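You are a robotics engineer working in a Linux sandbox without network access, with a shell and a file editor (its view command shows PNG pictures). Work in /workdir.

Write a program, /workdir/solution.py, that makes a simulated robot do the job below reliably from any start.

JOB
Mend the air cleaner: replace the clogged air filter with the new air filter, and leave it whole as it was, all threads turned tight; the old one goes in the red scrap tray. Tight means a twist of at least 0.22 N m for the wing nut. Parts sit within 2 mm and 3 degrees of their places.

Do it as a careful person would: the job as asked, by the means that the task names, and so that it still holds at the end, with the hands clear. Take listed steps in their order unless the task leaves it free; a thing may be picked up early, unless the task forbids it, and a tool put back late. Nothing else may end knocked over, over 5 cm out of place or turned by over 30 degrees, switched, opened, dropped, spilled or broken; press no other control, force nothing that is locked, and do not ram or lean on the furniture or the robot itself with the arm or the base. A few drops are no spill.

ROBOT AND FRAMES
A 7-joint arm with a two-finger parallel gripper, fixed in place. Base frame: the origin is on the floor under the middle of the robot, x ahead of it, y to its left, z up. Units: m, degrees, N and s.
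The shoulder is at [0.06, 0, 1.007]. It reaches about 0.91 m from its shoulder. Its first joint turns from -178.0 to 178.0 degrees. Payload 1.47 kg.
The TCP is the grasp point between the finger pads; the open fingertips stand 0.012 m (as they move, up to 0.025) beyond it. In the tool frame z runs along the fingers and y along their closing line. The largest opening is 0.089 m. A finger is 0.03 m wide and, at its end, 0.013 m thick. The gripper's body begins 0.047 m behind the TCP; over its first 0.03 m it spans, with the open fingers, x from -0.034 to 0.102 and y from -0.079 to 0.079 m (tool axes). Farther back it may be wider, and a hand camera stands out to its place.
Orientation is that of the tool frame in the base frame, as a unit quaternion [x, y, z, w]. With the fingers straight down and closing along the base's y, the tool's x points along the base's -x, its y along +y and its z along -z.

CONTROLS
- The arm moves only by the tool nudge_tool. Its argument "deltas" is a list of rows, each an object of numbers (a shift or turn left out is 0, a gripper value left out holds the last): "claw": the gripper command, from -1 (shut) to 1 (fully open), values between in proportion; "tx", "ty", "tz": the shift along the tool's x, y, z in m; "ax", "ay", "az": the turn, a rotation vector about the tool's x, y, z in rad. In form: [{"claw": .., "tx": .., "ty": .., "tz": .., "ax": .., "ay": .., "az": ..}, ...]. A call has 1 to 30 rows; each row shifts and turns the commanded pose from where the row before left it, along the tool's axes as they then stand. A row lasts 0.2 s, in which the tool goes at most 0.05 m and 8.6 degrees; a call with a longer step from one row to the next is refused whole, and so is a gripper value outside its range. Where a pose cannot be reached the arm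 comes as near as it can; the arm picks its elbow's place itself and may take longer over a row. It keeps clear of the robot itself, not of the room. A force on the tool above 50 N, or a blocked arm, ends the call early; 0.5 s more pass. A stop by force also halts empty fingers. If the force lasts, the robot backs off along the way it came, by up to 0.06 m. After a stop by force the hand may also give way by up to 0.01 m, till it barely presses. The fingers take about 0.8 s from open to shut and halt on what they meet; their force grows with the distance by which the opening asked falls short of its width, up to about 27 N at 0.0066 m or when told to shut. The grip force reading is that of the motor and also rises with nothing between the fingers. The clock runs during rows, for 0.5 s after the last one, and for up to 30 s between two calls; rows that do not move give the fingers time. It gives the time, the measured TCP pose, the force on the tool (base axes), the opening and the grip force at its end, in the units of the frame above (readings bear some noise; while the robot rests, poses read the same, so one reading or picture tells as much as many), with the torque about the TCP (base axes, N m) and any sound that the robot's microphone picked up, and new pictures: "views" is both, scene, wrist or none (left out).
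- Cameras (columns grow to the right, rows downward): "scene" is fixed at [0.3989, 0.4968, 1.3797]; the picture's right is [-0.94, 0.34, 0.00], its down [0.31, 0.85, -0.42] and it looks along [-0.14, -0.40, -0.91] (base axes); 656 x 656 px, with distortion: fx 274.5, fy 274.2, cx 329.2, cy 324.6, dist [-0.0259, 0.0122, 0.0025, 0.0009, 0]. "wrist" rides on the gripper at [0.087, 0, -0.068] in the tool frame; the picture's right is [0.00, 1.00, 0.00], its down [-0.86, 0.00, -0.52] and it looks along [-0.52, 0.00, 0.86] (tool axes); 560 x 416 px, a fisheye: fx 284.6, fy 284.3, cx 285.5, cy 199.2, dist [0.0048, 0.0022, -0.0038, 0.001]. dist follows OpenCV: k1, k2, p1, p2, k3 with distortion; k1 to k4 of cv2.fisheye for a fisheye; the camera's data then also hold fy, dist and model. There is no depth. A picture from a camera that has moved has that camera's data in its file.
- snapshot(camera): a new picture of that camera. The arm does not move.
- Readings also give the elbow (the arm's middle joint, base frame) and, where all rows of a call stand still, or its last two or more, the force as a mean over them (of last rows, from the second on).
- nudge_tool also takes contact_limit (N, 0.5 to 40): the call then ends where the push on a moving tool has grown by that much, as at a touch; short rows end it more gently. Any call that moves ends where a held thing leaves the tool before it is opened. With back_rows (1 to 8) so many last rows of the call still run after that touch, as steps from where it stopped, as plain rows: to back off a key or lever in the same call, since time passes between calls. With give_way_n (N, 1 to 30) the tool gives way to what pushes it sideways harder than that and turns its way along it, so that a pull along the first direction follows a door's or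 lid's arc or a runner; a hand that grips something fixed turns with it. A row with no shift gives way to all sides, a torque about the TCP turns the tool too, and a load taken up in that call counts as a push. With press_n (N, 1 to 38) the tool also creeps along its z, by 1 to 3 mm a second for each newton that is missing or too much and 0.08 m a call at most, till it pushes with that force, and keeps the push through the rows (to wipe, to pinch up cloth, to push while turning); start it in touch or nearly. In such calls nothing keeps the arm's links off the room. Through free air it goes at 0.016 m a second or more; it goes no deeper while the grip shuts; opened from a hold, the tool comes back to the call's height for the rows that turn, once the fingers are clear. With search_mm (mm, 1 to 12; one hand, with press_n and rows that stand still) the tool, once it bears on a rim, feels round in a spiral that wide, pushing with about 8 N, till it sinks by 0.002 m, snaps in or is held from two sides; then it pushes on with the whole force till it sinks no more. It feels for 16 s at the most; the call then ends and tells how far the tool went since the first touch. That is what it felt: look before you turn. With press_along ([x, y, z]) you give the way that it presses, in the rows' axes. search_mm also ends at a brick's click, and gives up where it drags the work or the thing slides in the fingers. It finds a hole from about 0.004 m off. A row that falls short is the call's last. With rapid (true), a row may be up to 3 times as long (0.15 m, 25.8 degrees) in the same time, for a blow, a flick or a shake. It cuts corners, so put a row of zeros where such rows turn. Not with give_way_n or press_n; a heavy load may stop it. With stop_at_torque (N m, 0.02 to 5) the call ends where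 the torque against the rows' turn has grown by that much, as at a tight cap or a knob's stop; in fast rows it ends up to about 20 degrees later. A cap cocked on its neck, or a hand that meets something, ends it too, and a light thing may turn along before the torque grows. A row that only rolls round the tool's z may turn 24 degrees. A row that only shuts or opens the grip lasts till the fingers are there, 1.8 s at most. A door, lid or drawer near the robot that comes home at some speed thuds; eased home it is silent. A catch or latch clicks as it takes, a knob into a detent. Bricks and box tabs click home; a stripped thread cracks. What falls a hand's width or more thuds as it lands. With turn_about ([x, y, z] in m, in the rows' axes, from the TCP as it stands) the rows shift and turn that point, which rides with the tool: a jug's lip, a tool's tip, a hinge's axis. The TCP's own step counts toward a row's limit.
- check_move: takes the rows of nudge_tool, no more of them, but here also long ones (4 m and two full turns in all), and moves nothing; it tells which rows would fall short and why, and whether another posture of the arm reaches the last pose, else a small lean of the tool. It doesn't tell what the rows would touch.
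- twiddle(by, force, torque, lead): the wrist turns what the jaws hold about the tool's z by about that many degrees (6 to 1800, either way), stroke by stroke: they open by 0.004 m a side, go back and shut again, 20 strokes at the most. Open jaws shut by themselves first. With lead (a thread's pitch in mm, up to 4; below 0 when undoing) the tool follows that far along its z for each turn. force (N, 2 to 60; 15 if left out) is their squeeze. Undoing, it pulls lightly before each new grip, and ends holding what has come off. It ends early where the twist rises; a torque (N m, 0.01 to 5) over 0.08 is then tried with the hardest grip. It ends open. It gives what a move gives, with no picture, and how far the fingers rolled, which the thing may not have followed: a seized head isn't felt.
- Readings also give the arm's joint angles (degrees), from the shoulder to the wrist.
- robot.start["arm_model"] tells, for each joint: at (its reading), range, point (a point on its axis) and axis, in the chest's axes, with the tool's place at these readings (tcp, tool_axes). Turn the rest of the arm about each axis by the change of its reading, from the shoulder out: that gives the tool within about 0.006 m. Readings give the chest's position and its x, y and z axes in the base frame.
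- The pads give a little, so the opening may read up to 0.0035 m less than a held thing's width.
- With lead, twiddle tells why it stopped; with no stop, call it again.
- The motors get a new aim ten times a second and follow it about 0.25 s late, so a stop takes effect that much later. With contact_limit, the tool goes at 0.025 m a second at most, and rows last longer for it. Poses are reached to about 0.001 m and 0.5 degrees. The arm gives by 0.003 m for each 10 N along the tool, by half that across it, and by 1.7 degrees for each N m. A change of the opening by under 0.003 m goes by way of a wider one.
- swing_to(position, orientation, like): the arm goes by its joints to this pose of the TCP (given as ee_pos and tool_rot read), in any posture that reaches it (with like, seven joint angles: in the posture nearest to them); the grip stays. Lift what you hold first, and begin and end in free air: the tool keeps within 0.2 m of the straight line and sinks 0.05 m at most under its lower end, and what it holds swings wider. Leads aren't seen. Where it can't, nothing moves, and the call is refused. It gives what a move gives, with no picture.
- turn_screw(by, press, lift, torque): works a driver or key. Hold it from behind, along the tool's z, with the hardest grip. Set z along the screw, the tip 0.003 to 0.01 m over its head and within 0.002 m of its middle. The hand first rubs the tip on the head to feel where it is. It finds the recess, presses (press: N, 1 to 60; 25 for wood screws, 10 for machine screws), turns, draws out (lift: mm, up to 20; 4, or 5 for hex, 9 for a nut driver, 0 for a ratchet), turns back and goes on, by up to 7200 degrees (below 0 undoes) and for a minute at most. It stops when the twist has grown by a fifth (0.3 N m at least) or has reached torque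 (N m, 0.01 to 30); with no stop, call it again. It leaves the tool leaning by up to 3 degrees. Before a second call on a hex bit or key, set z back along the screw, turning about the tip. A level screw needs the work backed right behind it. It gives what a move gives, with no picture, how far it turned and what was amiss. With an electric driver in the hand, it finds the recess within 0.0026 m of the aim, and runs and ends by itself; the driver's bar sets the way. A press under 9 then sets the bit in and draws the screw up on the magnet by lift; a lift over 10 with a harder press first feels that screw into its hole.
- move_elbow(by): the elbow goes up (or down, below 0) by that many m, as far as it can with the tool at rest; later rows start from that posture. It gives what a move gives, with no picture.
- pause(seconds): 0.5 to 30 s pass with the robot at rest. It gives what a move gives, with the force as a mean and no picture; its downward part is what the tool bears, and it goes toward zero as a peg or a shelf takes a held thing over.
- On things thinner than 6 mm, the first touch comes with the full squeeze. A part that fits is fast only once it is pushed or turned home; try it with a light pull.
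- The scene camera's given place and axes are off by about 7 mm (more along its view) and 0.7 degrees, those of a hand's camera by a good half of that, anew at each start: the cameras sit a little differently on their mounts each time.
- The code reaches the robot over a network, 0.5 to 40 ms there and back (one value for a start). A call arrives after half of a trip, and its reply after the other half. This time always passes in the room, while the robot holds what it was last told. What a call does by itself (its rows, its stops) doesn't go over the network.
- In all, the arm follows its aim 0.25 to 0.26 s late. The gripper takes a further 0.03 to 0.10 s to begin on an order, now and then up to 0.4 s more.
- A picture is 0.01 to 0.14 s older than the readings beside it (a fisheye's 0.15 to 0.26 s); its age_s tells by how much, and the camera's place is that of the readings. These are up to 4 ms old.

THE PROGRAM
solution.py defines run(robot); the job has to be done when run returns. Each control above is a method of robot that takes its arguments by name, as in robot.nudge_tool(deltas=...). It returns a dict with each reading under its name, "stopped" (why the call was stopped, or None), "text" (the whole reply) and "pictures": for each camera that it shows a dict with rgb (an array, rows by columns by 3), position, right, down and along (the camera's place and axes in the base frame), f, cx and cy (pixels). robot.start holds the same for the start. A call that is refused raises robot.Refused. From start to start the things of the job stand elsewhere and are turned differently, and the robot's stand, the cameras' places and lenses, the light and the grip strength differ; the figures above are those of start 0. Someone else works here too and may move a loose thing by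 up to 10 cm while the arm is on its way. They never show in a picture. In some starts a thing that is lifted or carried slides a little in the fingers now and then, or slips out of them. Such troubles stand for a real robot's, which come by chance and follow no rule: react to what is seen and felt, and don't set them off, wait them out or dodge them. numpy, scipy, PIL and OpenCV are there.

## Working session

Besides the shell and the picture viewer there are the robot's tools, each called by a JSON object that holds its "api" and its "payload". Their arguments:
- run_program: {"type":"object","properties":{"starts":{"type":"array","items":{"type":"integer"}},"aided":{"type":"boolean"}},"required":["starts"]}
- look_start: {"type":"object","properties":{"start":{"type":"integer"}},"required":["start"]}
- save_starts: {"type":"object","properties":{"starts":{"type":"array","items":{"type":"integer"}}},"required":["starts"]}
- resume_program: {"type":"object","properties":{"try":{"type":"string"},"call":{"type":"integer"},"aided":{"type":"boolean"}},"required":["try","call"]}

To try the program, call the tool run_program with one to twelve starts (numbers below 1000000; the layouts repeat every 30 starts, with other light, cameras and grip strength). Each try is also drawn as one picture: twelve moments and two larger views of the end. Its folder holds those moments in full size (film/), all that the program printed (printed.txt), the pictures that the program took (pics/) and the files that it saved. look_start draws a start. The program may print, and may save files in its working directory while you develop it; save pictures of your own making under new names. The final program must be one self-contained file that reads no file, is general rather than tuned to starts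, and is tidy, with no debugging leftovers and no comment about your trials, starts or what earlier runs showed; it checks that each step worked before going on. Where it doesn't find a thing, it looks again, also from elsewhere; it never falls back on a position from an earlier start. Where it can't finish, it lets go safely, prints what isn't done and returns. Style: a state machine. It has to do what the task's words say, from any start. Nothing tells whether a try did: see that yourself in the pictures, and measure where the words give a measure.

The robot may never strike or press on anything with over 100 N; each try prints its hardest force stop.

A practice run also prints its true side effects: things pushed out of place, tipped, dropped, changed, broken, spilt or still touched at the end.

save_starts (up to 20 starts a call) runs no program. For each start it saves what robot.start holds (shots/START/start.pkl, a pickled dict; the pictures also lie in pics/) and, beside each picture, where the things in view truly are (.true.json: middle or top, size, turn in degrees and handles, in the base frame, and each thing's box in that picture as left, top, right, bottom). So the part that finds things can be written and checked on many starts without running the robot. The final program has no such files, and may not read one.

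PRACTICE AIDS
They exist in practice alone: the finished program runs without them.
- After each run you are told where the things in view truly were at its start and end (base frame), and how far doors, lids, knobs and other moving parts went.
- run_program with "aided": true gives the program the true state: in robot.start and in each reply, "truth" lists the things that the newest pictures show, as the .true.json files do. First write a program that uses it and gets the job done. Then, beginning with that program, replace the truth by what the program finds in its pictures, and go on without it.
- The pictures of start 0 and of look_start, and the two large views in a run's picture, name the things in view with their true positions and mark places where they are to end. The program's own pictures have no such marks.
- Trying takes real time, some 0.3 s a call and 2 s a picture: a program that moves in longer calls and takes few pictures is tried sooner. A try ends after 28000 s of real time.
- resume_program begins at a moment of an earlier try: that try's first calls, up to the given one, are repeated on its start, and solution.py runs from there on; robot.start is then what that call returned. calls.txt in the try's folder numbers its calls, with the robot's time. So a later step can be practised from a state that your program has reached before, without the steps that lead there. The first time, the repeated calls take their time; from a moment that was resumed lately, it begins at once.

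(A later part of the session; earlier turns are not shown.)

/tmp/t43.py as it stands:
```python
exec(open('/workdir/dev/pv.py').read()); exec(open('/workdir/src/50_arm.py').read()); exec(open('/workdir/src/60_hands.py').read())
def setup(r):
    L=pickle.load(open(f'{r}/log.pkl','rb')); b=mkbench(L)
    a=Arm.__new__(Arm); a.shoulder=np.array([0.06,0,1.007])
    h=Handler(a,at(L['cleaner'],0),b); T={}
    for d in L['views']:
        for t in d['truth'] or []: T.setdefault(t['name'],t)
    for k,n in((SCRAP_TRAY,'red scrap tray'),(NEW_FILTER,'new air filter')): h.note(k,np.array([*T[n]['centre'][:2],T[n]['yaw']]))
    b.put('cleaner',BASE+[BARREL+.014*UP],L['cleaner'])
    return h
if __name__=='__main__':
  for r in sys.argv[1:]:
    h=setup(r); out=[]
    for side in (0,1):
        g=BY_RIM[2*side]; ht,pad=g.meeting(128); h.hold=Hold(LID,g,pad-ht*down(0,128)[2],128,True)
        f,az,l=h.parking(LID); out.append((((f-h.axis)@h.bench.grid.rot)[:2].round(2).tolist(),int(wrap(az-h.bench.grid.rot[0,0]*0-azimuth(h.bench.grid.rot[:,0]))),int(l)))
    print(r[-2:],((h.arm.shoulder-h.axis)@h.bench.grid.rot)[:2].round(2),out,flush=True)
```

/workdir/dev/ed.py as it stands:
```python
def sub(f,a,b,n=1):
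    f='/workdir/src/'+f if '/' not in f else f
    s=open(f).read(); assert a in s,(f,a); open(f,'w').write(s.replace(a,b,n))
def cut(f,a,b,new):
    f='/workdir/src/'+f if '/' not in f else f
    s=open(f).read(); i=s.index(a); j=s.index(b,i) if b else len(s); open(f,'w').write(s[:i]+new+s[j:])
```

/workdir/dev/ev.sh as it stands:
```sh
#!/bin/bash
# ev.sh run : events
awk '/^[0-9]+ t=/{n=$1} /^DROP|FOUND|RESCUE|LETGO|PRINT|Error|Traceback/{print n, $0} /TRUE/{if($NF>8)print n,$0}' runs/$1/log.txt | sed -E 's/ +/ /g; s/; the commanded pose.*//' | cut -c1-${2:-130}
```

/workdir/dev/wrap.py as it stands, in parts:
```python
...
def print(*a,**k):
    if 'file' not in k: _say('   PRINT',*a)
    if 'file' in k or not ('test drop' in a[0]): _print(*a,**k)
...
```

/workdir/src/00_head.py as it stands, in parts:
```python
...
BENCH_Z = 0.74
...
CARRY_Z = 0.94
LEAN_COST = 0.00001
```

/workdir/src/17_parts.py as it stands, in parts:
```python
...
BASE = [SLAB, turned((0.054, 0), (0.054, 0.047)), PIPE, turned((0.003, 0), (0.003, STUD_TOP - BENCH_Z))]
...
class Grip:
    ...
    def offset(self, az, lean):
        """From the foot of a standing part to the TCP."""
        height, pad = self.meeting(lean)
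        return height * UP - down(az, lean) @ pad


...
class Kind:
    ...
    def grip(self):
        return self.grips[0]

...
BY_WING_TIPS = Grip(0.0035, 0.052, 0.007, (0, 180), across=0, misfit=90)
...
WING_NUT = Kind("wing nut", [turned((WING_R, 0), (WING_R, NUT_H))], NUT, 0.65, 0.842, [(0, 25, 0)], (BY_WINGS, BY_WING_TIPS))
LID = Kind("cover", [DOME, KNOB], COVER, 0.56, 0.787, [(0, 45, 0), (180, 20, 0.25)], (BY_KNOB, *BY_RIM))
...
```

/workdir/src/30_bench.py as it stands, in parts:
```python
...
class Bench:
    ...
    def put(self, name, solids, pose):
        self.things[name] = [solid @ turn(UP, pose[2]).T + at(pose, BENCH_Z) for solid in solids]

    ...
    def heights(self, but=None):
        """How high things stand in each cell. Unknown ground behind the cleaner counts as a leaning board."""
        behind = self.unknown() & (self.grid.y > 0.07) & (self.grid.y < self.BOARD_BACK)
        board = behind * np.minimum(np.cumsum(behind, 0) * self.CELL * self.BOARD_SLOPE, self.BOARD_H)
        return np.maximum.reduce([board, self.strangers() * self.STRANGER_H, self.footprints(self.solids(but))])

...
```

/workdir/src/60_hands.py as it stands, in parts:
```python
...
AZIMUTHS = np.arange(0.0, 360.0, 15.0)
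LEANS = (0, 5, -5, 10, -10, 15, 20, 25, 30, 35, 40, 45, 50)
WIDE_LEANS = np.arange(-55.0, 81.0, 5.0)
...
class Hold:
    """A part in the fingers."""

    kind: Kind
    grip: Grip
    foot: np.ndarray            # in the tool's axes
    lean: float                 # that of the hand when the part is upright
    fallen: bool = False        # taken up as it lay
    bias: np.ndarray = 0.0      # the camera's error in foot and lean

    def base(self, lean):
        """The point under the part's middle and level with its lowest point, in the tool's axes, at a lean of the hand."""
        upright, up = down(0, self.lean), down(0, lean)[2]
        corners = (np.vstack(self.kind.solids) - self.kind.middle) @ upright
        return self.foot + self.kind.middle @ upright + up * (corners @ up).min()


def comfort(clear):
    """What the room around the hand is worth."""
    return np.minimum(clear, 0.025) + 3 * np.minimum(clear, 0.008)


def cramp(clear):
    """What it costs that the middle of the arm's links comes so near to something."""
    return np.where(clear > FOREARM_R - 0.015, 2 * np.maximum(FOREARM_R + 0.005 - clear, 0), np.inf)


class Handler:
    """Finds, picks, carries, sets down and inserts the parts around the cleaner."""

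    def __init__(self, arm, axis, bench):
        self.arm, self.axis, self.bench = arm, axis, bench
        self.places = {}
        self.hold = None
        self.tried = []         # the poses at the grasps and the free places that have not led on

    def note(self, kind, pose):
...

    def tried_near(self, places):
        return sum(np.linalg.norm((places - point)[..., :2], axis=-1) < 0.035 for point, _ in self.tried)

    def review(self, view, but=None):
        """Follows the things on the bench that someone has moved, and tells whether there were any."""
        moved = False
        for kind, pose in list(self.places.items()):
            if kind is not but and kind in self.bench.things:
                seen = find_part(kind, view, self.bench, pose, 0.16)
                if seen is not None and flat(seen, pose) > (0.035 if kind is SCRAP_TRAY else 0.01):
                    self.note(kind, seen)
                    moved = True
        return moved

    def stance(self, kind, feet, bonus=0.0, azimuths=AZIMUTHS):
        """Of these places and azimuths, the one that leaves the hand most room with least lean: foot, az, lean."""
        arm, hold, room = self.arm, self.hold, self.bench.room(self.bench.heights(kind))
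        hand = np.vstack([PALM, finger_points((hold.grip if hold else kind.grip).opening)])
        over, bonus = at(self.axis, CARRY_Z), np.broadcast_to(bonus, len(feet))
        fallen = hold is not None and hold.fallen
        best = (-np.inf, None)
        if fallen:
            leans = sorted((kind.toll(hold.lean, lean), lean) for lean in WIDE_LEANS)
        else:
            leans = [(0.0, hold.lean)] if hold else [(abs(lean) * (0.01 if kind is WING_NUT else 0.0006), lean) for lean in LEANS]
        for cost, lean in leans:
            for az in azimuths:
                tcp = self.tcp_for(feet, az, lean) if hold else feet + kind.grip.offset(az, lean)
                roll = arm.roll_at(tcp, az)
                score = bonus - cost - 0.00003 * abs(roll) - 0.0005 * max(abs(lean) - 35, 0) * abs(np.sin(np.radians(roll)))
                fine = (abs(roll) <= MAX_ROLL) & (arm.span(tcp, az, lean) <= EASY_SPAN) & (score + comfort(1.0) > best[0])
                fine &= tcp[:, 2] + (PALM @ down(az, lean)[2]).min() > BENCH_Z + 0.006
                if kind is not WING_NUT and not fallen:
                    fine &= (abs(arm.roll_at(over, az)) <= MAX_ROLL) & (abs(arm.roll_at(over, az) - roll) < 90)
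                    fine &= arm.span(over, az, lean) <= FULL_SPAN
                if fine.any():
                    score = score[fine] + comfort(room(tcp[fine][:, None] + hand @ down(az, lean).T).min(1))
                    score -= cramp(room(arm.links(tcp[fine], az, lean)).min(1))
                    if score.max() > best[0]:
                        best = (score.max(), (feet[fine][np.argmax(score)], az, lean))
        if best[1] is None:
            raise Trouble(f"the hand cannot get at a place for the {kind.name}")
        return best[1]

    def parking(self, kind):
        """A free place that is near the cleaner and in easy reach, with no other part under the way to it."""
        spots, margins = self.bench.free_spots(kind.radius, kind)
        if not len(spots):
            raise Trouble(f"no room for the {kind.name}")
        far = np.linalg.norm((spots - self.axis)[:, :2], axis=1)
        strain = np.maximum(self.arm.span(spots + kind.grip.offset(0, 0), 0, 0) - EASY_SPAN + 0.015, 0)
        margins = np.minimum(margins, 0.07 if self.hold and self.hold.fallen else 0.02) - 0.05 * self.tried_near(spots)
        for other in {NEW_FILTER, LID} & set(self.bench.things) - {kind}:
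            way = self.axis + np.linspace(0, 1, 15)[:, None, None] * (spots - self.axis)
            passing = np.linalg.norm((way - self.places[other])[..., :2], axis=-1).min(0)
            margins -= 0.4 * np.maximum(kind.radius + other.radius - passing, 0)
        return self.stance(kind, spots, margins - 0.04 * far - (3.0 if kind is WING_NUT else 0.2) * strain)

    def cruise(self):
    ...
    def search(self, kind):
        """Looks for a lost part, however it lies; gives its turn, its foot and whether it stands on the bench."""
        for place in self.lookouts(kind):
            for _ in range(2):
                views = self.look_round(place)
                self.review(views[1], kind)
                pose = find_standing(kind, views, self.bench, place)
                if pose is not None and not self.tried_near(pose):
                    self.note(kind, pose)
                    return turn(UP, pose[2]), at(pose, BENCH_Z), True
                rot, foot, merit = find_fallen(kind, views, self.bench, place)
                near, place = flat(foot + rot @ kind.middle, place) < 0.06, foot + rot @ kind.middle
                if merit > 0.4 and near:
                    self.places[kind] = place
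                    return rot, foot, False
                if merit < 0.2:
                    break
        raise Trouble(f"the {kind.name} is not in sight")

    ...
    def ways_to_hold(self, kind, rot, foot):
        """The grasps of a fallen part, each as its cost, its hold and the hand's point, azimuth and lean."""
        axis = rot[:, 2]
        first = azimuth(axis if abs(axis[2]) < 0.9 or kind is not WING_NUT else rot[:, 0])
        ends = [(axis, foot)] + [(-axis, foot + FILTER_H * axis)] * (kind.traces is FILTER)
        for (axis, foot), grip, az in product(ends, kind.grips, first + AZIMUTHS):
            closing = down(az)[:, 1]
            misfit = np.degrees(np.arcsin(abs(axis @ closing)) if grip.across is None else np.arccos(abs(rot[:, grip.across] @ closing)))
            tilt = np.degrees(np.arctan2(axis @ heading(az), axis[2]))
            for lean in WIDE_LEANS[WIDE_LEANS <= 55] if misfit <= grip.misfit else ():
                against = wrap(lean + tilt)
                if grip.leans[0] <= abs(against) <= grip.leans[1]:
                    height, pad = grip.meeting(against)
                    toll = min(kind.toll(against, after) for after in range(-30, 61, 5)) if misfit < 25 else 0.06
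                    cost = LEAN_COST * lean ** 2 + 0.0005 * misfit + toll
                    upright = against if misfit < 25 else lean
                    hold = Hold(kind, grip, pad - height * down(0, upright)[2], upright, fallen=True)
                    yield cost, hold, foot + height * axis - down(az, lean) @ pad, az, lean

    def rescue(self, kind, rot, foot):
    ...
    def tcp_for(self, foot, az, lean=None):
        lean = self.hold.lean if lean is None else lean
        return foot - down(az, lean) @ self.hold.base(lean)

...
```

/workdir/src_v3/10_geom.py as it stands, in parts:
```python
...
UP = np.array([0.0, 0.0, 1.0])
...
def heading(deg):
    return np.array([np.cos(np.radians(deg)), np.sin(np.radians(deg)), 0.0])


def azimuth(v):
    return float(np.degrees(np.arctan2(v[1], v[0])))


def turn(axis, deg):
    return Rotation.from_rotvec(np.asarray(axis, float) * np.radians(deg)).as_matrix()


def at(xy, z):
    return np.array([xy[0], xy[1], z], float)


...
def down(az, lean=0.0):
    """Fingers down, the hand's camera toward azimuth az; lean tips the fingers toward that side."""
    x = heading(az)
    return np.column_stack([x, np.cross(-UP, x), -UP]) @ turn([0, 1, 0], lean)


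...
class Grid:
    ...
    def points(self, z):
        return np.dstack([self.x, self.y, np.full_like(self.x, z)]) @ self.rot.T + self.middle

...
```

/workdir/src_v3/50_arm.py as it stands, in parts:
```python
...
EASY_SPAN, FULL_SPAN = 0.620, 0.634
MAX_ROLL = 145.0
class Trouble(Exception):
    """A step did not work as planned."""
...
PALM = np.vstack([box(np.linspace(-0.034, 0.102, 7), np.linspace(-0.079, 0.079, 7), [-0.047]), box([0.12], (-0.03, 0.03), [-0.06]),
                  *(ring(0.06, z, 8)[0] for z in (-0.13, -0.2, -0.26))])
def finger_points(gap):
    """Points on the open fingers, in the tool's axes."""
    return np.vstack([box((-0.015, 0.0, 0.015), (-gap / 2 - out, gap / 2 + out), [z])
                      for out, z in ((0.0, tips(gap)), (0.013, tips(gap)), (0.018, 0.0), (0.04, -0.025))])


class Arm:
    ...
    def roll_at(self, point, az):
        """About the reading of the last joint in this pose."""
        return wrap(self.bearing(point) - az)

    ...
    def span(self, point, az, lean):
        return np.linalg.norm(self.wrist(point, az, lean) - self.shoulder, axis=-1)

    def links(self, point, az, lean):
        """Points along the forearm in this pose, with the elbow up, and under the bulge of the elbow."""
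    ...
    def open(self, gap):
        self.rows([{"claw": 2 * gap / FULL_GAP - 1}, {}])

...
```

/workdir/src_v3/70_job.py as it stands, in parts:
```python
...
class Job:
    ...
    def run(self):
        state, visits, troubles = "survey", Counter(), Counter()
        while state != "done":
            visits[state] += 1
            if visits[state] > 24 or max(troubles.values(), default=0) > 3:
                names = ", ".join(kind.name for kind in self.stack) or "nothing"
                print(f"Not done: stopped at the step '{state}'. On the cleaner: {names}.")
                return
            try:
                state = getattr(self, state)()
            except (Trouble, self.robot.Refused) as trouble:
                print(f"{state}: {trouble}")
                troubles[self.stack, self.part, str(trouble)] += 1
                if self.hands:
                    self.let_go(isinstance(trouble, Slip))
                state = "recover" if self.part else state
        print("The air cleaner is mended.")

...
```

```bash
cd /workdir; cp -r src src_v4; cat > /tmp/e1.py <<'E'
exec(open('/workdir/dev/ed.py').read())
f='60_hands.py'
sub(f,"""    fallen: bool = False        # taken up as it lay
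""","""    fallen: bool = False        # taken up as it lay
    again: float = None         # where it is only moved: the hand's turn to the grasp that will stand it up
""")
sub(f,'''class Handler:
''','''def count_near(places, poses):
    return sum(np.linalg.norm((places - point)[..., :2], axis=-1) < 0.035 for point, _ in poses)


class Handler:
''')
cut(f,"    def tried_near(self, places):","    def review(","")
sub(f,"self.tried_near(spots)","count_near(spots, self.tried)")
sub(f,"not self.tried_near(pose)","not count_near(pose, self.tried[-1:])")
cut(f,"    def stance(","    def parking(",'''    def stance(self, kind, feet, bonus=0.0, azimuths=AZIMUTHS):
        """Of these places and azimuths, the one that leaves the hand most room with least lean: foot, az, lean."""
        arm, hold, room = self.arm, self.hold, self.bench.room(self.bench.heights(kind))
        hand = np.vstack([PALM, finger_points((hold.grip if hold else kind.grip).opening)])
        over, bonus = at(self.axis, CARRY_Z), np.broadcast_to(bonus, len(feet))
        fallen = hold is not None and hold.fallen

        def ease(tcp, az, lean):
            return comfort(room(tcp[:, None] + hand @ down(az, lean).T).min(1)) - cramp(room(arm.links(tcp, az, lean)).min(1))

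        if fallen:
            leans = sorted((kind.toll(hold.lean, lean), lean) for lean in WIDE_LEANS)
        else:
            leans = [(0.0, hold.lean)] if hold else [(abs(lean) * (0.01 if kind is WING_NUT else 0.0006), lean) for lean in LEANS]
        best = (-np.inf, None)
        for (cost, lean), az in product(leans, azimuths):
            tcp = self.tcp_for(feet, az, lean) if hold else feet + kind.grip.offset(az, lean)
            poses = [(tcp, az, lean)]
            if fallen and hold.again is not None:
                poses += [(feet + 0.026 * UP, az + hold.again + play, -5) for play in (-10, 10)]
            roll = arm.roll_at(tcp, az)
            score = bonus - cost - 0.00003 * abs(roll) - 0.0005 * max(abs(lean) - 35, 0) * abs(np.sin(np.radians(roll)))
            fine = (score + comfort(1.0) > best[0]) & (tcp[:, 2] + (PALM @ down(az, lean)[2]).min() > BENCH_Z + 0.006)
            for pose in poses:
                fine &= (abs(arm.roll_at(*pose[:2])) <= MAX_ROLL) & (arm.span(*pose) <= EASY_SPAN)
            if kind is not WING_NUT and not fallen:
                fine &= (abs(arm.roll_at(over, az)) <= MAX_ROLL) & (abs(arm.roll_at(over, az) - roll) < 90)
                fine &= arm.span(over, az, lean) <= FULL_SPAN
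            if fine.any():
                score = score[fine] + np.min([ease(points[fine], *angles) for points, *angles in poses], 0)
                if score.max() > best[0]:
                    best = (score.max(), (feet[fine][np.argmax(score)], az, lean))
        if best[1] is None:
            raise Trouble(f"the hand cannot get at a place for the {kind.name}")
        return best[1]

''')
sub(f,"""                    toll = min(kind.toll(against, after) for after in range(-30, 61, 5)) if misfit < 25 else 0.06
                    cost = LEAN_COST * lean ** 2 + 0.0005 * misfit + toll
                    upright = against if misfit < 25 else lean
                    hold = Hold(kind, grip, pad - height * down(0, upright)[2], upright, fallen=True)
                    yield cost, hold, foot + height * axis - down(az, lean) @ pad, az, lean
""","""                    if misfit < 25:
                        upright, again, toll = against, None, min(kind.toll(against, after) for after in range(-30, 61, 5))
                    else:
                        upright, again, toll = lean, azimuth(axis) - az, 0.06
                    hold = Hold(kind, grip, pad - height * down(0, upright)[2], upright, True, again)
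                    yield LEAN_COST * lean ** 2 + 0.0005 * misfit + toll, hold, foot + height * axis - down(az, lean) @ pad, az, lean
""")
sub('70_job.py',"visits[state] > 24 or max(troubles.values(), default=0) > 3","visits[state] > 48 or max(troubles.values(), default=0) > 7")
E
python3 /tmp/e1.py; cat > /tmp/t53.py <<'E'
exec(open('/tmp/t43.py').read().split("if __name__")[0])
for r in sys.argv[1:]:
    h=setup(r); B=lambda p:tuple(int(x) for x in (((at(p,0)-h.axis)@h.bench.grid.rot)[:2]*100).round()); arm=h.arm; b=h.bench
    b.put('cleaner',BASE+[s+(LID.seat-BENCH_Z)*UP for s in LID.solids],np.r_[h.axis[:2],azimuth(b.grid.rot[:,0])])
    room=b.room(b.heights(WING_NUT)); out=[]; t0=time.time()
    def clear(p): return min(room(p).min(), p[...,2].min()-BENCH_Z)
    for again in (-120,-45,45,90):
        h.hold=Hold(WING_NUT,BY_WING_TIPS,np.array([0,0,.03]),0.0,True,again); f,az,l=h.parking(WING_NUT); o=[]
        for err in (-20,20):
            rot=turn(UP,az+again+err)@turn([0,1,0],90); foot=at(f,BENCH_Z+.007)-rot@WING_NUT.middle; best=(-9,)
            for cost,hold,tcp,a,lean in h.ways_to_hold(WING_NUT,rot,foot):
                if hold.again is not None or cost>.1: continue
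                hand=down(a,lean); path=tcp-np.array([0,.03,.065])[:,None,None]*hand[:,2]
                p,fi,li=clear(path+PALM@hand.T),clear(path+finger_points(hold.grip.opening)@hand.T),clear(arm.links(tcp,a,lean))
                if abs(arm.roll_at(tcp,a))<=MAX_ROLL and arm.span(tcp,a,lean)<=FULL_SPAN and p>.003 and fi>-.006: best=max(best,(float(comfort(p)+10*min(fi,.003)-cost-cramp(li)),))
            o.append(round(best[0]*1e3))
        out.append((B(f),int(l),o))
    print(r[-3:],B(arm.shoulder),*out,round(time.time()-t0),flush=True)
E
python3 /tmp/t53.py runs/036_start{101,96,97,100,104,95} runs/023_start73
```

```text
101 (17, 62) ((-21, 7), 0, [-9000, -9000]) ((29, 0), 0, [-9000, -9000]) ((29, -5), 0, [-9000, -9000]) ((29, 1), 10, [-9000, -9000]) 23
t96 (34, 57) ((27, -9), 0, [-9000, -9000]) ((27, -10), 5, [-9000, -9000]) ((27, -9), 0, [-9000, -9000]) ((27, -10), 0, [-9000, -9000]) 14
t97 (28, 56) ((-16, 5), 10, [-9000, -9000]) ((-16, 5), 5, [-9000, -9000]) ((-18, 5), 5, [-9000, -9000]) ((-16, 5), 5, [-9000, -9000]) 16
100 (29, 57) ((27, -11), 0, [-9000, -9000]) ((28, -10), 0, [-9000, -9000]) ((28, -9), 0, [-9000, -9000]) ((28, -10), 0, [-9000, -9000]) 20
104 (18, 61) ((28, -6), 0, [-9000, -9000]) ((28, -6), 0, [-9000, -9000]) ((28, -6), 0, [-9000, -9000]) ((28, -6), 0, [-9000, -9000]) 20
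t95 (4, 62) ((-21, 7), 0, [-9000, -9000]) ((27, 7), 0, [-9000, -9000]) ((27, 7), -5, [-9000, -9000]) ((29, 3), 0, [-9000, -9000]) 27
t73 (19, 62) ((28, -4), 0, [-9000, -9000]) ((28, -4), 0, [-9000, -9000]) ((28, -3), 0, [-9000, -9000]) ((-14, 4), 0, [-9000, -9000]) 23<string>:267: RuntimeWarning: invalid value encountered in arccos
```

```bash
cd /workdir; cat > /tmp/e2.py <<'E'
exec(open('/workdir/dev/ed.py').read())
f='60_hands.py'
sub(f,"""            misfit = np.degrees(np.arcsin(abs(axis @ closing)) if grip.across is None else np.arccos(abs(rot[:, grip.across] @ closing)))
""","""            cosine = min(abs(closing @ (axis if grip.across is None else rot[:, grip.across])), 1.0)
            misfit = np.degrees(np.arcsin(cosine) if grip.across is None else np.arccos(cosine))
""")
E
python3 /tmp/e2.py; sed -i 's/@turn(\[0,1,0\],90);/@turn([0,1,0],90)@turn(UP,90);/' /tmp/t53.py; python3 /tmp/t53.py runs/036_start{101,96,97} & python3 /tmp/t53.py runs/036_start{100,104,95} runs/023_start73; wait
```

```text
100 (29, 57) ((27, -11), 0, [12, 5]) ((28, -10), 0, [5, 12]) ((28, -9), 0, [3, 12]) ((28, -10), 0, [-5, 12]) 20
101 (17, 62) ((-21, 7), 0, [-9000, -41]) ((29, 0), 0, [-9, 12]) ((29, -5), 0, [12, 5]) ((29, 1), 10, [8, -4]) 26
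t96 (34, 57) ((27, -9), 0, [12, 3]) ((27, -10), 5, [5, 12]) ((27, -9), 0, [6, 12]) ((27, -10), 0, [12, 5]) 15
104 (18, 61) ((28, -6), 0, [12, -15]) ((28, -6), 0, [0, 3]) ((28, -6), 0, [3, 12]) ((28, -6), 0, [5, 12]) 22
t97 (28, 56) ((-16, 5), 10, [-20, -20]) ((-16, 5), 5, [-20, -20]) ((-18, 5), 5, [-34, -34]) ((-16, 5), 5, [-20, -20]) 20
t95 (4, 62) ((-21, 7), 0, [-39, -117]) ((27, 7), 0, [4, 12]) ((27, 7), -5, [12, 5]) ((29, 3), 0, [12, 5]) 26
t73 (19, 62) ((28, -4), 0, [12, 5]) ((28, -4), 0, [5, 12]) ((28, -3), 0, [12, 5]) ((-14, 4), 0, [-9000, -29]) 19
```

```bash
cd /workdir; cat > /tmp/e3.py <<'E'
exec(open('/workdir/dev/ed.py').read())
f='60_hands.py'
sub(f,"lean, azimuth(axis) - az, 0.06","lean, azimuth(axis) - az, 0.11")
sub(f,"""        return self.stance(kind, spots, margins - 0.04 * far - (3.0 if kind is WING_NUT else 0.2) * strain)
""","""        upright = kind is WING_NUT and self.hold.again is None
        return self.stance(kind, spots, margins - 0.04 * far - (3.0 if upright else 0.2) * strain)
""")
E
python3 /tmp/e3.py; python3 /tmp/t53.py runs/036_start{101,96,97} & python3 /tmp/t53.py runs/036_start{100,104,95} runs/023_start73; wait
```

```text
100 (29, 57) ((27, -11), 0, [12, 5]) ((28, -10), 0, [5, 12]) ((28, -9), 0, [3, 12]) ((28, -10), 0, [-5, 12]) 19
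101 (17, 62) ((-21, 7), 0, [-9000, -41]) ((29, -6), 0, [0, 12]) ((29, -5), 0, [12, 5]) ((29, 1), 10, [8, -4]) 24
t96 (34, 57) ((27, -9), 0, [12, 3]) ((27, -10), 5, [5, 12]) ((27, -9), 0, [6, 12]) ((27, -10), 0, [12, 5]) 13
104 (18, 61) ((27, -8), 5, [5, 5]) ((28, -6), 0, [0, 3]) ((28, -6), 0, [3, 12]) ((28, -8), -5, [5, 5]) 20
t97 (28, 56) ((-16, 5), 10, [-20, -20]) ((-16, 5), 5, [-20, -20]) ((-18, 5), 5, [-34, -34]) ((-18, 5), 5, [-34, -34]) 17
t95 (4, 62) ((-21, 7), 0, [-39, -117]) ((27, 7), 0, [4, 12]) ((27, 7), -5, [12, 5]) ((29, 3), 0, [12, 5]) 21
t73 (19, 62) ((28, -4), 0, [12, 5]) ((28, -4), 0, [5, 12]) ((28, -3), 0, [12, 5]) ((-14, 4), 0, [-9000, -29]) 15
```

```bash
cd /workdir; cat > /tmp/e4.py <<'E'
exec(open('/workdir/dev/ed.py').read())
f='60_hands.py'
sub(f,"""                poses += [(feet + 0.026 * UP, az + hold.again + play, -5) for play in (-10, 10)]
""","""                poses += [(feet + 0.026 * UP + 0.02 * heading(then), then, -5) for then in az + hold.again + np.array([-10, 10])]
""")
E
python3 /tmp/e4.py; python3 /tmp/t53.py runs/036_start{101,96,97} & python3 /tmp/t53.py runs/036_start{100,104,95} runs/023_start73; wait; cat dev/mki.sh; cat dev/inject.py 2>/dev/null; cat dev/mkr.sh
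```

```text
101 (17, 62) ((-20, 6), 0, [-27, -9000]) ((29, -1), 5, [12, 12]) ((29, -6), 0, [12, 4]) ((29, -6), 0, [12, 11]) 18
100 (29, 57) ((27, -12), 5, [5, 5]) ((28, -10), 0, [5, 12]) ((28, -10), 0, [3, 12]) ((28, -10), 0, [3, 12]) 18
t96 (34, 57) ((27, -9), 0, [12, 12]) ((27, -6), 0, [12, 12]) ((27, -9), 0, [6, 12]) ((27, -11), 5, [5, 12]) 10
104 (18, 61) ((28, -6), 0, [12, 5]) ((-13, 0), 0, [-9000, -9000]) ((28, -6), 0, [5, 12]) ((28, -6), 0, [12, 5]) 20
t97 (28, 56) ((-14, 5), 15, [-5, -9]) ((-14, 5), 0, [-5, -9]) ((28, -10), 0, [12, 12]) ((-20, 5), 5, [-12, -7]) 19
t95 (4, 62) ((-19, 7), 0, [-9, -26]) ((28, 6), 0, [5, 12]) ((-19, 7), 10, [-9, -26]) ((28, 2), 0, [12, 2]) 21
t73 (19, 62) ((28, -7), -5, [5, 12]) ((28, -2), 0, [12, 12]) ((28, -6), 0, [5, 11]) ((28, -8), 5, [4, 5]) 19
#!/bin/bash
# mki.sh SEED 'DROPS dict'
cd /workdir; (cat src/*.py dev/wrap.py; echo "SEED=$1"; echo "DROPS=$2"; cat dev/inject.py) > solution.py; python3 -c "import ast;ast.parse(open('solution.py').read())"

# ---- practice: let go of parts on purpose at awkward spots
_rng=[None]; _done=set()
_carry=Handler.carry
def _carry2(self,foot,az,lean):
    arm,hold=self.arm,self.hold
    if _rng[0] is None: _rng[0]=np.random.default_rng(int(abs(self.axis[0])*1e8)%100000+SEED)
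    rng=_rng[0]; back=flat(foot,self.axis)<0.01; key=(hold.kind.name,back)
    if not hold.fallen and key not in _done and key in DROPS:
        _done.add(key); lo,hi=DROPS[key]; d=rng.uniform(lo,hi)
        other=arm.pos if back else foot; way=heading(azimuth(at(other,0)-self.axis)); v=-way if back else way
        p=at(self.tcp_for(self.axis+way*d,arm.az),CARRY_Z)
        if d<0.006:
            p=self.tcp_for(at(self.axis+way*d,STUD_TOP+rng.uniform(.005,.04)),arm.az); self.travel(arm.within_reach(p,arm.az,lean),arm.az,lean)
            arm.robot.nudge_tool(deltas=[{'claw':2*(arm.gap+0.009)/FULL_GAP-1},{},{}])
        else:
            self.travel(arm.within_reach(p-v*min(0.04,0.04 if back else d),arm.az,lean),arm.az,lean)
            rows=arm.line(arm.within_reach(p+v*0.02,arm.az,lean),arm.az,lean,0.021); rows[min(1,len(rows)-1) if back or d>.03 else 0]['claw']=2*(arm.gap+0.009)/FULL_GAP-1
            arm.robot.nudge_tool(deltas=rows+[{}]*3)
        _n[0]+=1; arm.rows([{}]); _say('DROP',key,round(d*1e3)); raise Slip('test drop')
    return _carry(self,foot,az,lean)
Handler.carry=_carry2
#!/bin/bash
# mkr.sh FROM CALL PART STACK NEAR STOP
cd /workdir; (cat src/*.py dev/wrap.py; echo "FROM='$1'; CALL=$2; PART='$3'; STACK='$4'; NEAR=$5; STOP=${6:-1}"; cat dev/resume.py) > solution.py; python3 -c "import ast;ast.parse(open('solution.py').read())"
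```

```bash
cd /workdir; cat > /tmp/e5.py <<'E'
exec(open('/workdir/dev/ed.py').read())
f='60_hands.py'
sub(f,"""        margins = np.minimum(margins, 0.07 if self.hold and self.hold.fallen else 0.02) - 0.05 * count_near(spots, self.tried)
""","""        may_roll = kind is not WING_NUT and self.hold and self.hold.fallen
        margins = np.minimum(margins, 0.07 if may_roll else 0.02) - 0.05 * count_near(spots, self.tried)
""")
E
python3 /tmp/e5.py; python3 /tmp/t53.py runs/036_start{101,97} & python3 /tmp/t53.py runs/036_start{104,95} ; wait; dev/mki.sh 5 "{('wing nut',False):(0.03,0.15)}"
```

```text
101 (17, 62) ((-20, 6), 0, [-27, -9000]) ((29, -1), 5, [12, 12]) ((29, -6), 0, [12, 4]) ((29, -6), 0, [12, 11]) 20
104 (18, 61) ((28, -6), 0, [12, 5]) ((28, 5), 0, [-7, 12]) ((28, -6), 0, [5, 12]) ((28, -6), 0, [12, 5]) 22
t97 (28, 56) ((27, -11), 0, [5, 12]) ((-14, 5), 0, [-5, -9]) ((28, -10), 0, [12, 12]) ((27, -11), 0, [3, 12]) 17
t95 (4, 62) ((-19, 7), 0, [-9, -26]) ((28, 6), 0, [5, 12]) ((28, 4), 5, [12, -16]) ((28, 2), 0, [12, 2]) 21
```

{"api": "run_program", "payload": {"starts": [101,104,95,73,96,100,97,102], "aided": true}}

```text
start 101: the program ran to its end; ended at 1261 s after 627 calls; force stops 0; side effects: none; picture: runs/037_start101/film.png
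truly, at the start (base frame, m): new air filter middle [0.401, 0.614, 0.775], turned -28.0 degrees; air cleaner cover middle [0.23, 0.615, 0.814], turned 180.0 degrees; wing nut middle [0.23, 0.615, 0.851], turned 180.0 degrees; scrap top [0.051, 0.606, 0.744], turned -175.0 degrees; air cleaner leaflet middle [0.23, 0.374, 0.873], turned 180.0 degrees
truly, at the end (base frame, m): air cleaner cover middle [0.23, 0.615, 0.814], turned 175.0 degrees; wing nut middle [0.23, 0.615, 0.851], turned -20.0 degrees; clogged air filter middle [0.051, 0.61, 0.779], turned 180.0 degrees; scrap top [0.054, 0.606, 0.744], turned -176.0 degrees; air cleaner leaflet middle [0.23, 0.378, 0.873], turned -180.0 degrees; red scrap tray middle [0.054, 0.606, 0.756], turned -176.0 degrees; short socket wrench middle [0.62, 0.55, 0.807], turned -90.0 degrees; oil plunger middle [0.594, 0.68, 0.756], turned 180.0 degrees
recover: something is in the hand's way
park: something is in the way of the wing nut
recover: the fingers struck something at the wing nut
recover: the fingers struck something at the wing nut
recover: a part slipped out of the fingers
scrap_old: a part slipped out of the fingers
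start_nut: a part slipped out of the fingers
start_nut: the fingers struck something at the wing nut
start_nut: the wing nut is not in the fingers
The air cleaner is mended.

start 104: the program ran to its end; ended at 641 s after 384 calls; force stops 0; side effects: none; picture: runs/037_start104/film.png
truly, at the start (base frame, m): new air filter middle [0.603, -0.36, 0.775], turned 55.0 degrees; air cleaner cover middle [0.665, -0.18, 0.814], turned 90.0 degrees; wing nut middle [0.665, -0.18, 0.851], turned 90.0 degrees; scrap top [0.644, -0.011, 0.744], turned 109.0 degrees; air cleaner leaflet middle [0.424, -0.18, 0.873], turned 90.0 degrees
truly, at the end (base frame, m): air cleaner cover middle [0.666, -0.18, 0.814], turned 90.0 degrees; wing nut middle [0.665, -0.18, 0.851], turned 69.0 degrees; clogged air filter middle [0.645, -0.01, 0.779], turned 90.0 degrees; scrap top [0.644, -0.011, 0.744], turned 109.0 degrees; red scrap tray middle [0.644, -0.011, 0.756], turned 109.0 degrees; air cleaner leaflet middle [0.424, -0.18, 0.873], turned 90.0 degrees; short socket wrench middle [0.6, -0.57, 0.807], turned 180.0 degrees
The air cleaner is mended.

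start 95: the program ran to its end; ended at 607 s after 252 calls; force stops 0; side effects: none; picture: runs/037_start95/film.png
truly, at the start (base frame, m): new air filter middle [0.645, 0.305, 0.775], turned 160.0 degrees; air cleaner cover middle [0.527, 0.414, 0.814], turned 135.0 degrees; wing nut middle [0.527, 0.414, 0.851], turned 135.0 degrees; scrap top [0.422, 0.554, 0.744], turned 148.0 degrees; air cleaner leaflet middle [0.357, 0.244, 0.873], turned 135.0 degrees; red scrap tray middle [0.422, 0.554, 0.756], turned 148.0 degrees
truly, at the end (base frame, m): new air filter middle [0.645, 0.305, 0.775], turned 160.0 degrees; air cleaner cover middle [0.527, 0.414, 0.815], turned 135.0 degrees; wing nut middle [0.408, 0.486, 0.753], turned -50.0 degrees; scrap top [0.42, 0.549, 0.744], turned 148.0 degrees; red scrap tray middle [0.42, 0.549, 0.756], turned 148.0 degrees; air cleaner leaflet middle [0.357, 0.244, 0.873], turned 135.0 degrees
recover: the fingers struck something at the wing nut
recover: the fingers struck something at the wing nut
recover: the fingers struck something at the wing nut
recover: the fingers struck something at the wing nut
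recover: the fingers struck something at the wing nut
recover: the fingers struck something at the wing nut
recover: the fingers struck something at the wing nut
recover: the fingers struck something at the wing nut
Not done: stopped at the step 'recover'. On the cleaner: clogged filter, cover.

start 73: the program ran to its end; ended at 816 s after 448 calls; force stops 0; side effects: none; picture: runs/037_start73/film.png
truly, at the start (base frame, m): new air filter middle [0.77, 0.1, 0.775], turned -166.0 degrees; air cleaner cover middle [0.633, 0.308, 0.814], turned 135.0 degrees; wing nut middle [0.633, 0.308, 0.851], turned 135.0 degrees; scrap top [0.505, 0.421, 0.744], turned 124.0 degrees; red scrap tray middle [0.505, 0.421, 0.756], turned 124.0 degrees
truly, at the end (base frame, m): air cleaner cover middle [0.632, 0.307, 0.814], turned 135.0 degrees; wing nut middle [0.633, 0.308, 0.851], turned 115.0 degrees; clogged air filter middle [0.505, 0.421, 0.779], turned 135.0 degrees; scrap top [0.505, 0.421, 0.744], turned 124.0 degrees; air cleaner leaflet middle [0.481, 0.146, 0.873], turned 136.0 degrees; red scrap tray middle [0.505, 0.421, 0.756], turned 124.0 degrees; oil plunger middle [0.936, 0.096, 0.756], turned 135.0 degrees
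unscrew: the wing nut is not in the fingers
fit_cover: a part slipped out of the fingers
start_nut: the wing nut is not in the fingers
The air cleaner is mended.

start 96: the program ran to its end; ended at 717 s after 412 calls; force stops 0; side effects: none; picture: runs/037_start96/film.png
truly, at the start (base frame, m): new air filter middle [0.769, 0.02, 0.775], turned 178.0 degrees; air cleaner cover middle [0.704, 0.166, 0.814], turned 135.0 degrees; wing nut middle [0.704, 0.166, 0.851], turned 135.0 degrees; scrap top [0.583, 0.284, 0.744], turned 122.0 degrees; air cleaner leaflet middle [0.562, -0.017, 0.873], turned 135.0 degrees
truly, at the end (base frame, m): air cleaner cover middle [0.704, 0.166, 0.814], turned 135.0 degrees; wing nut middle [0.704, 0.166, 0.851], turned -79.0 degrees; clogged air filter middle [0.583, 0.291, 0.779], turned 136.0 degrees; scrap top [0.583, 0.284, 0.744], turned 122.0 degrees; air cleaner leaflet middle [0.562, -0.017, 0.873], turned 135.0 degrees; red scrap tray middle [0.583, 0.284, 0.756], turned 122.0 degrees; short socket wrench middle [0.933, -0.155, 0.807], turned -135.0 degrees
The air cleaner is mended.

start 100: the program ran to its end; ended at 1553 s after 826 calls; force stops 0; side effects: none; picture: runs/037_start100/film.png
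truly, at the start (base frame, m): new air filter middle [0.783, 0.119, 0.775], turned -130.0 degrees; air cleaner cover middle [0.668, 0.202, 0.814], turned 135.0 degrees; wing nut middle [0.668, 0.202, 0.851], turned 135.0 degrees; scrap top [0.537, 0.325, 0.744], turned 146.0 degrees; air cleaner leaflet middle [0.491, 0.051, 0.873], turned 137.0 degrees
truly, at the end (base frame, m): air cleaner cover middle [0.669, 0.202, 0.815], turned 135.0 degrees; wing nut middle [0.691, 0.128, 0.757], turned -74.0 degrees; clogged air filter middle [0.541, 0.331, 0.779], turned 164.0 degrees; scrap top [0.537, 0.325, 0.744], turned 146.0 degrees; air cleaner leaflet middle [0.491, 0.051, 0.873], turned 137.0 degrees; red scrap tray middle [0.537, 0.325, 0.756], turned 146.0 degrees; short socket wrench middle [0.898, -0.12, 0.807], turned -135.0 degrees; oil plunger middle [0.972, -0.01, 0.756], turned 135.0 degrees
start_nut: the wing nut does not stay in place
start_nut: the wing nut does not stay in place
start_nut: the wing nut does not stay in place
start_nut: the wing nut does not stay in place
start_nut: the wing nut does not stay in place
start_nut: the wing nut does not stay in place
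start_nut: the wing nut does not stay in place
start_nut: the wing nut does not stay in place
Not done: stopped at the step 'recover'. On the cleaner: new filter, cover.

start 97: the program ran to its end; ended at 899 s after 542 calls; force stops 0; side effects: none; picture: runs/037_start97/film.png
truly, at the start (base frame, m): new air filter middle [0.687, -0.44, 0.775], turned 115.0 degrees; air cleaner cover middle [0.615, -0.28, 0.814], turned 90.0 degrees; wing nut middle [0.615, -0.28, 0.851], turned 90.0 degrees; scrap top [0.607, -0.099, 0.744], turned 100.0 degrees; red scrap tray middle [0.607, -0.099, 0.756], turned 100.0 degrees
truly, at the end (base frame, m): air cleaner cover middle [0.614, -0.28, 0.814], turned 33.0 degrees; wing nut middle [0.615, -0.28, 0.851], turned -120.0 degrees; clogged air filter middle [0.612, -0.099, 0.779], turned 90.0 degrees; scrap top [0.607, -0.099, 0.744], turned 100.0 degrees; red scrap tray middle [0.607, -0.099, 0.756], turned 100.0 degrees; air cleaner leaflet middle [0.395, -0.394, 0.873], turned 89.0 degrees; short socket wrench middle [0.55, -0.67, 0.807], turned -180.0 degrees; oil plunger middle [0.68, -0.644, 0.756], turned 90.0 degrees; rotor screw middle [0.68, -0.682, 0.755], turned 90.0 degrees
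remove_cover: a part slipped out of the fingers
fit_cover: the cover does not go down on its seat
start_nut: the wing nut is not in the fingers
The air cleaner is mended.

start 102: the program ran to its end; ended at 1655 s after 547 calls; force stops 0; side effects: ac nut on the floor; picture: runs/037_start102/film.png
truly, at the start (base frame, m): new air filter middle [0.113, 0.572, 0.775], turned 168.0 degrees; air cleaner cover middle [0.32, 0.535, 0.814], turned 0.0 degrees; wing nut middle [0.32, 0.535, 0.851], turned 0.0 degrees; scrap top [0.504, 0.507, 0.744], turned -2.0 degrees; short socket wrench middle [-0.07, 0.6, 0.807], turned 90.0 degrees; oil plunger middle [-0.044, 0.47, 0.756], turned 0.0 degrees; rotor screw middle [-0.082, 0.47, 0.755], turned 0.0 degrees; rotor screw middle [-0.118, 0.47, 0.755], turned 0.0 degrees; rotor screw middle [-0.154, 0.47, 0.755], turned 0.0 degrees; oil filter leaflet middle [-0.27, 0.776, 0.873], turned 0.0 degrees
truly, at the end (base frame, m): new air filter middle [0.113, 0.572, 0.775], turned 168.0 degrees; air cleaner cover middle [0.32, 0.535, 0.815], turned 0.0 degrees; scrap top [0.504, 0.507, 0.744], turned -2.0 degrees; red scrap tray middle [0.504, 0.507, 0.756], turned -2.0 degrees; air cleaner leaflet middle [0.326, 0.766, 0.873], turned -1.0 degrees
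unscrew: the wing nut is not in the fingers
recover: the wing nut is not in sight
recover: the wing nut is not in sight
recover: the wing nut is not in sight
recover: the wing nut is not in sight
recover: the wing nut is not in sight
recover: the wing nut is not in sight
recover: the wing nut is not in sight
recover: the wing nut is not in sight
Not done: stopped at the step 'recover'. On the cleaner: clogged filter, cover.
```

```bash
cd /workdir; for s in 101 95 100 102 97; do echo == $s; dev/ev.sh 037_start$s 150 | head -48; done
```

```text
== 101
123 DROP ('wing nut', False) 93
123 PRINT unscrew: test drop
126 TRUE wing nut [409 561 746] yaw 173.0 tilt 123
130 FOUND wing nut [408 561 747] tilt 124 toward -99 merit 0.52 from axis 187
136 FOUND wing nut [409 562 751] tilt 119 toward -110 merit 0.54 from axis 187
143 RESCUE wing nut grip 1 against 10 lean 10 gap 13.7
154 LETGO lean 10 of 10
159 TRUE wing nut [-62 640 747] yaw 40.0 tilt 90
163 FOUND wing nut [-63 639 747] tilt 90 toward 129 merit 0.86 from axis 293
171 RESCUE wing nut grip 1 against 85 lean -5 gap 37.4
179 PRINT recover: something is in the hand's way
179 RESCUE wing nut grip 1 against 85 lean 58 gap 37.4
190 PRINT park: something is in the way of the wing nut
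205 FOUND wing nut [-32 622 749] tilt 0 toward 43 merit 0.68 from axis 262
214 PRINT recover: the fingers struck something at the wing nut
223 FOUND wing nut [-33 622 749] tilt 0 toward 40 merit 0.74 from axis 262
229 PRINT recover: the fingers struck something at the wing nut
238 FOUND wing nut [-33 622 749] tilt 0 toward 33 merit 0.72 from axis 262
243 RESCUE wing nut grip 1 against -10 lean -10 gap 37.7
251 PRINT recover: a part slipped out of the fingers
299 PRINT scrap_old: a part slipped out of the fingers
397 PRINT start_nut: a part slipped out of the fingers
416 PRINT start_nut: the fingers struck something at the wing nut
427 FOUND wing nut [325 611 749] tilt 0 toward 83 merit 0.73 from axis 96
433 RESCUE wing nut grip 1 against -10 lean -10 gap 38.1
444 LETGO lean -10 of -10
469 PRINT start_nut: the wing nut is not in the fingers
627 PRINT The air cleaner is mended.
== 95
121 DROP ('wing nut', False) 142
121 PRINT unscrew: test drop
128 FOUND wing nut [410 490 753] tilt 9 toward -27 merit 0.68 from axis 139
136 PRINT recover: the fingers struck something at the wing nut
145 FOUND wing nut [410 491 753] tilt 8 toward 90 merit 0.67 from axis 140
153 PRINT recover: the fingers struck something at the wing nut
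162 FOUND wing nut [410 491 754] tilt 8 toward 80 merit 0.67 from axis 140
169 PRINT recover: the fingers struck something at the wing nut
180 FOUND wing nut [411 491 755] tilt 6 toward 2 merit 0.68 from axis 140
185 PRINT recover: the fingers struck something at the wing nut
194 FOUND wing nut [410 491 753] tilt 6 toward -10 merit 0.67 from axis 140
199 PRINT recover: the fingers struck something at the wing nut
208 FOUND wing nut [408 486 749] tilt 0 toward -159 merit 0.62 from axis 140
214 PRINT recover: the fingers struck something at the wing nut
223 FOUND wing nut [408 488 753] tilt 9 toward 94 merit 0.69 from axis 140
231 PRINT recover: the fingers struck something at the wing nut
240 FOUND wing nut [407 486 752] tilt 8 toward 66 merit 0.67 from axis 139
249 PRINT recover: the fingers struck something at the wing nut
252 PRINT Not done: stopped at the step 'recover'. On the cleaner: clogged filter, cover.
== 100
127 DROP ('wing nut', False) 83
127 PRINT unscrew: test drop
308 PRINT start_nut: the wing nut does not stay in place
382 PRINT start_nut: the wing nut does not stay in place
455 PRINT start_nut: the wing nut does not stay in place
530 PRINT start_nut: the wing nut does not stay in place
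604 PRINT start_nut: the wing nut does not stay in place
677 PRINT start_nut: the wing nut does not stay in place
751 PRINT start_nut: the wing nut does not stay in place
825 PRINT start_nut: the wing nut does not stay in place
826 PRINT Not done: stopped at the step 'recover'. On the cleaner: new filter, cover.
== 102
126 PRINT unscrew: the wing nut is not in the fingers
157 DROP ('wing nut', False) 97
157 PRINT unscrew: test drop
160 TRUE wing nut [553 348 6] yaw -137.0 tilt 123
164 FOUND wing nut [-34 469 752] tilt 47 toward 100 merit 0.38 from axis 360
172 FOUND wing nut [-161 716 758] tilt 90 toward 177 merit 0.21 from axis 514
180 FOUND wing nut [194 707 759] tilt 130 toward 11 merit 0.05 from axis 213
186 FOUND wing nut [91 599 836] tilt 131 toward 114 merit 0.06 from axis 238
193 FOUND wing nut [35 595 749] tilt 0 toward 0 merit 0.0 from axis 291
201 FOUND wing nut [-50 512 749] tilt 0 toward 0 merit 0.0 from axis 371
210 FOUND wing nut [631 507 747] tilt 90 toward 143 merit 0.16 from axis 312
210 PRINT recover: the wing nut is not in sight
219 FOUND wing nut [-35 469 751] tilt 45 toward 102 merit 0.36 from axis 361
227 FOUND wing nut [-161 715 759] tilt 90 toward -180 merit 0.2 from axis 514
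235 FOUND wing nut [-44 588 769] tilt 112 toward 39 merit 0.19 from axis 368
241 FOUND wing nut [88 594 840] tilt 117 toward -144 merit 0.06 from axis 240
248 FOUND wing nut [35 595 749] tilt 0 toward 0 merit 0.0 from axis 291
255 FOUND wing nut [-70 672 749] tilt 0 toward 0 merit 0.0 from axis 413
263 FOUND wing nut [635 533 747] tilt 90 toward -159 merit 0.14 from axis 315
263 PRINT recover: the wing nut is not in sight
272 FOUND wing nut [-34 469 752] tilt 47 toward 98 merit 0.36 from axis 360
280 FOUND wing nut [-157 718 755] tilt 90 toward -44 merit 0.17 from axis 511
288 FOUND wing nut [-48 588 755] tilt 65 toward 128 merit 0.28 from axis 372
297 FOUND wing nut [-159 712 760] tilt 125 toward -166 merit 0.24 from axis 511
305 FOUND wing nut [90 598 836] tilt 128 toward 39 merit 0.07 from axis 239
311 FOUND wing nut [35 595 749] tilt 0 toward 0 merit 0.0 from axis 291
318 FOUND wing nut [-25 607 749] tilt 0 toward 0 merit 0.0 from axis 352
326 FOUND wing nut [635 563 750] tilt 67 toward -167 merit 0.12 from axis 317
326 PRINT recover: the wing nut is not in sight
335 FOUND wing nut [-29 595 753] tilt 126 toward -66 merit 0.08 from axis 354
341 FOUND wing nut [-40 590 757] tilt 137 toward 97 merit 0.23 from axis 364
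349 FOUND wing nut [-164 716 749] tilt 180 toward 177 merit 0.22 from axis 517
357 FOUND wing nut [92 595 842] tilt 116 toward -141 merit 0.04 from axis 236
363 FOUND wing nut [35 595 749] tilt 0 toward 0 merit 0.0 from axis 291
370 FOUND wing nut [-70 672 749] tilt 0 toward 0 merit 0.0 from axis 413
378 FOUND wing nut [635 531 747] tilt 90 toward -159 merit 0.14 from axis 315
378 PRINT recover: the wing nut is not in sight
387 FOUND wing nut [26 576 749] tilt 0 toward 0 merit 0.0 from axis 297
393 FOUND wing nut [-43 588 769] tilt 112 toward 37 merit 0.16 from axis 367
399 FOUND wing nut [90 595 840] tilt 109 toward -145 merit 0.07 from axis 238
405 FOUND wing nut [35 595 749] tilt 0 toward 0 merit 0.0 from axis 291
412 FOUND wing nut [-50 512 749] tilt 0 toward 0 merit 0.0 from axis 371
420 FOUND wing nut [637 535 747] tilt 90 toward 170 merit 0.12 from axis 317
420 PRINT recover: the wing nut is not in sight
429 FOUND wing nut [31 576 749] tilt 0 toward 0 merit 0.0 from axis 292
435 FOUND wing nut [15 596 749] tilt 0 toward 0 merit 0.0 from axis 311
441 FOUND wing nut [91 595 840] tilt 108 toward -145 merit 0.06 from axis 237
447 FOUND wing nut [35 595 749] tilt 0 toward 0 merit 0.0 from axis 291
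== 97
126 DROP ('wing nut', False) 128
126 PRINT unscrew: test drop
148 PRINT remove_cover: a part slipped out of the fingers
324 PRINT fit_cover: the cover does not go down on its seat
390 PRINT start_nut: the wing nut is not in the fingers
542 PRINT The air cleaner is mended.
```

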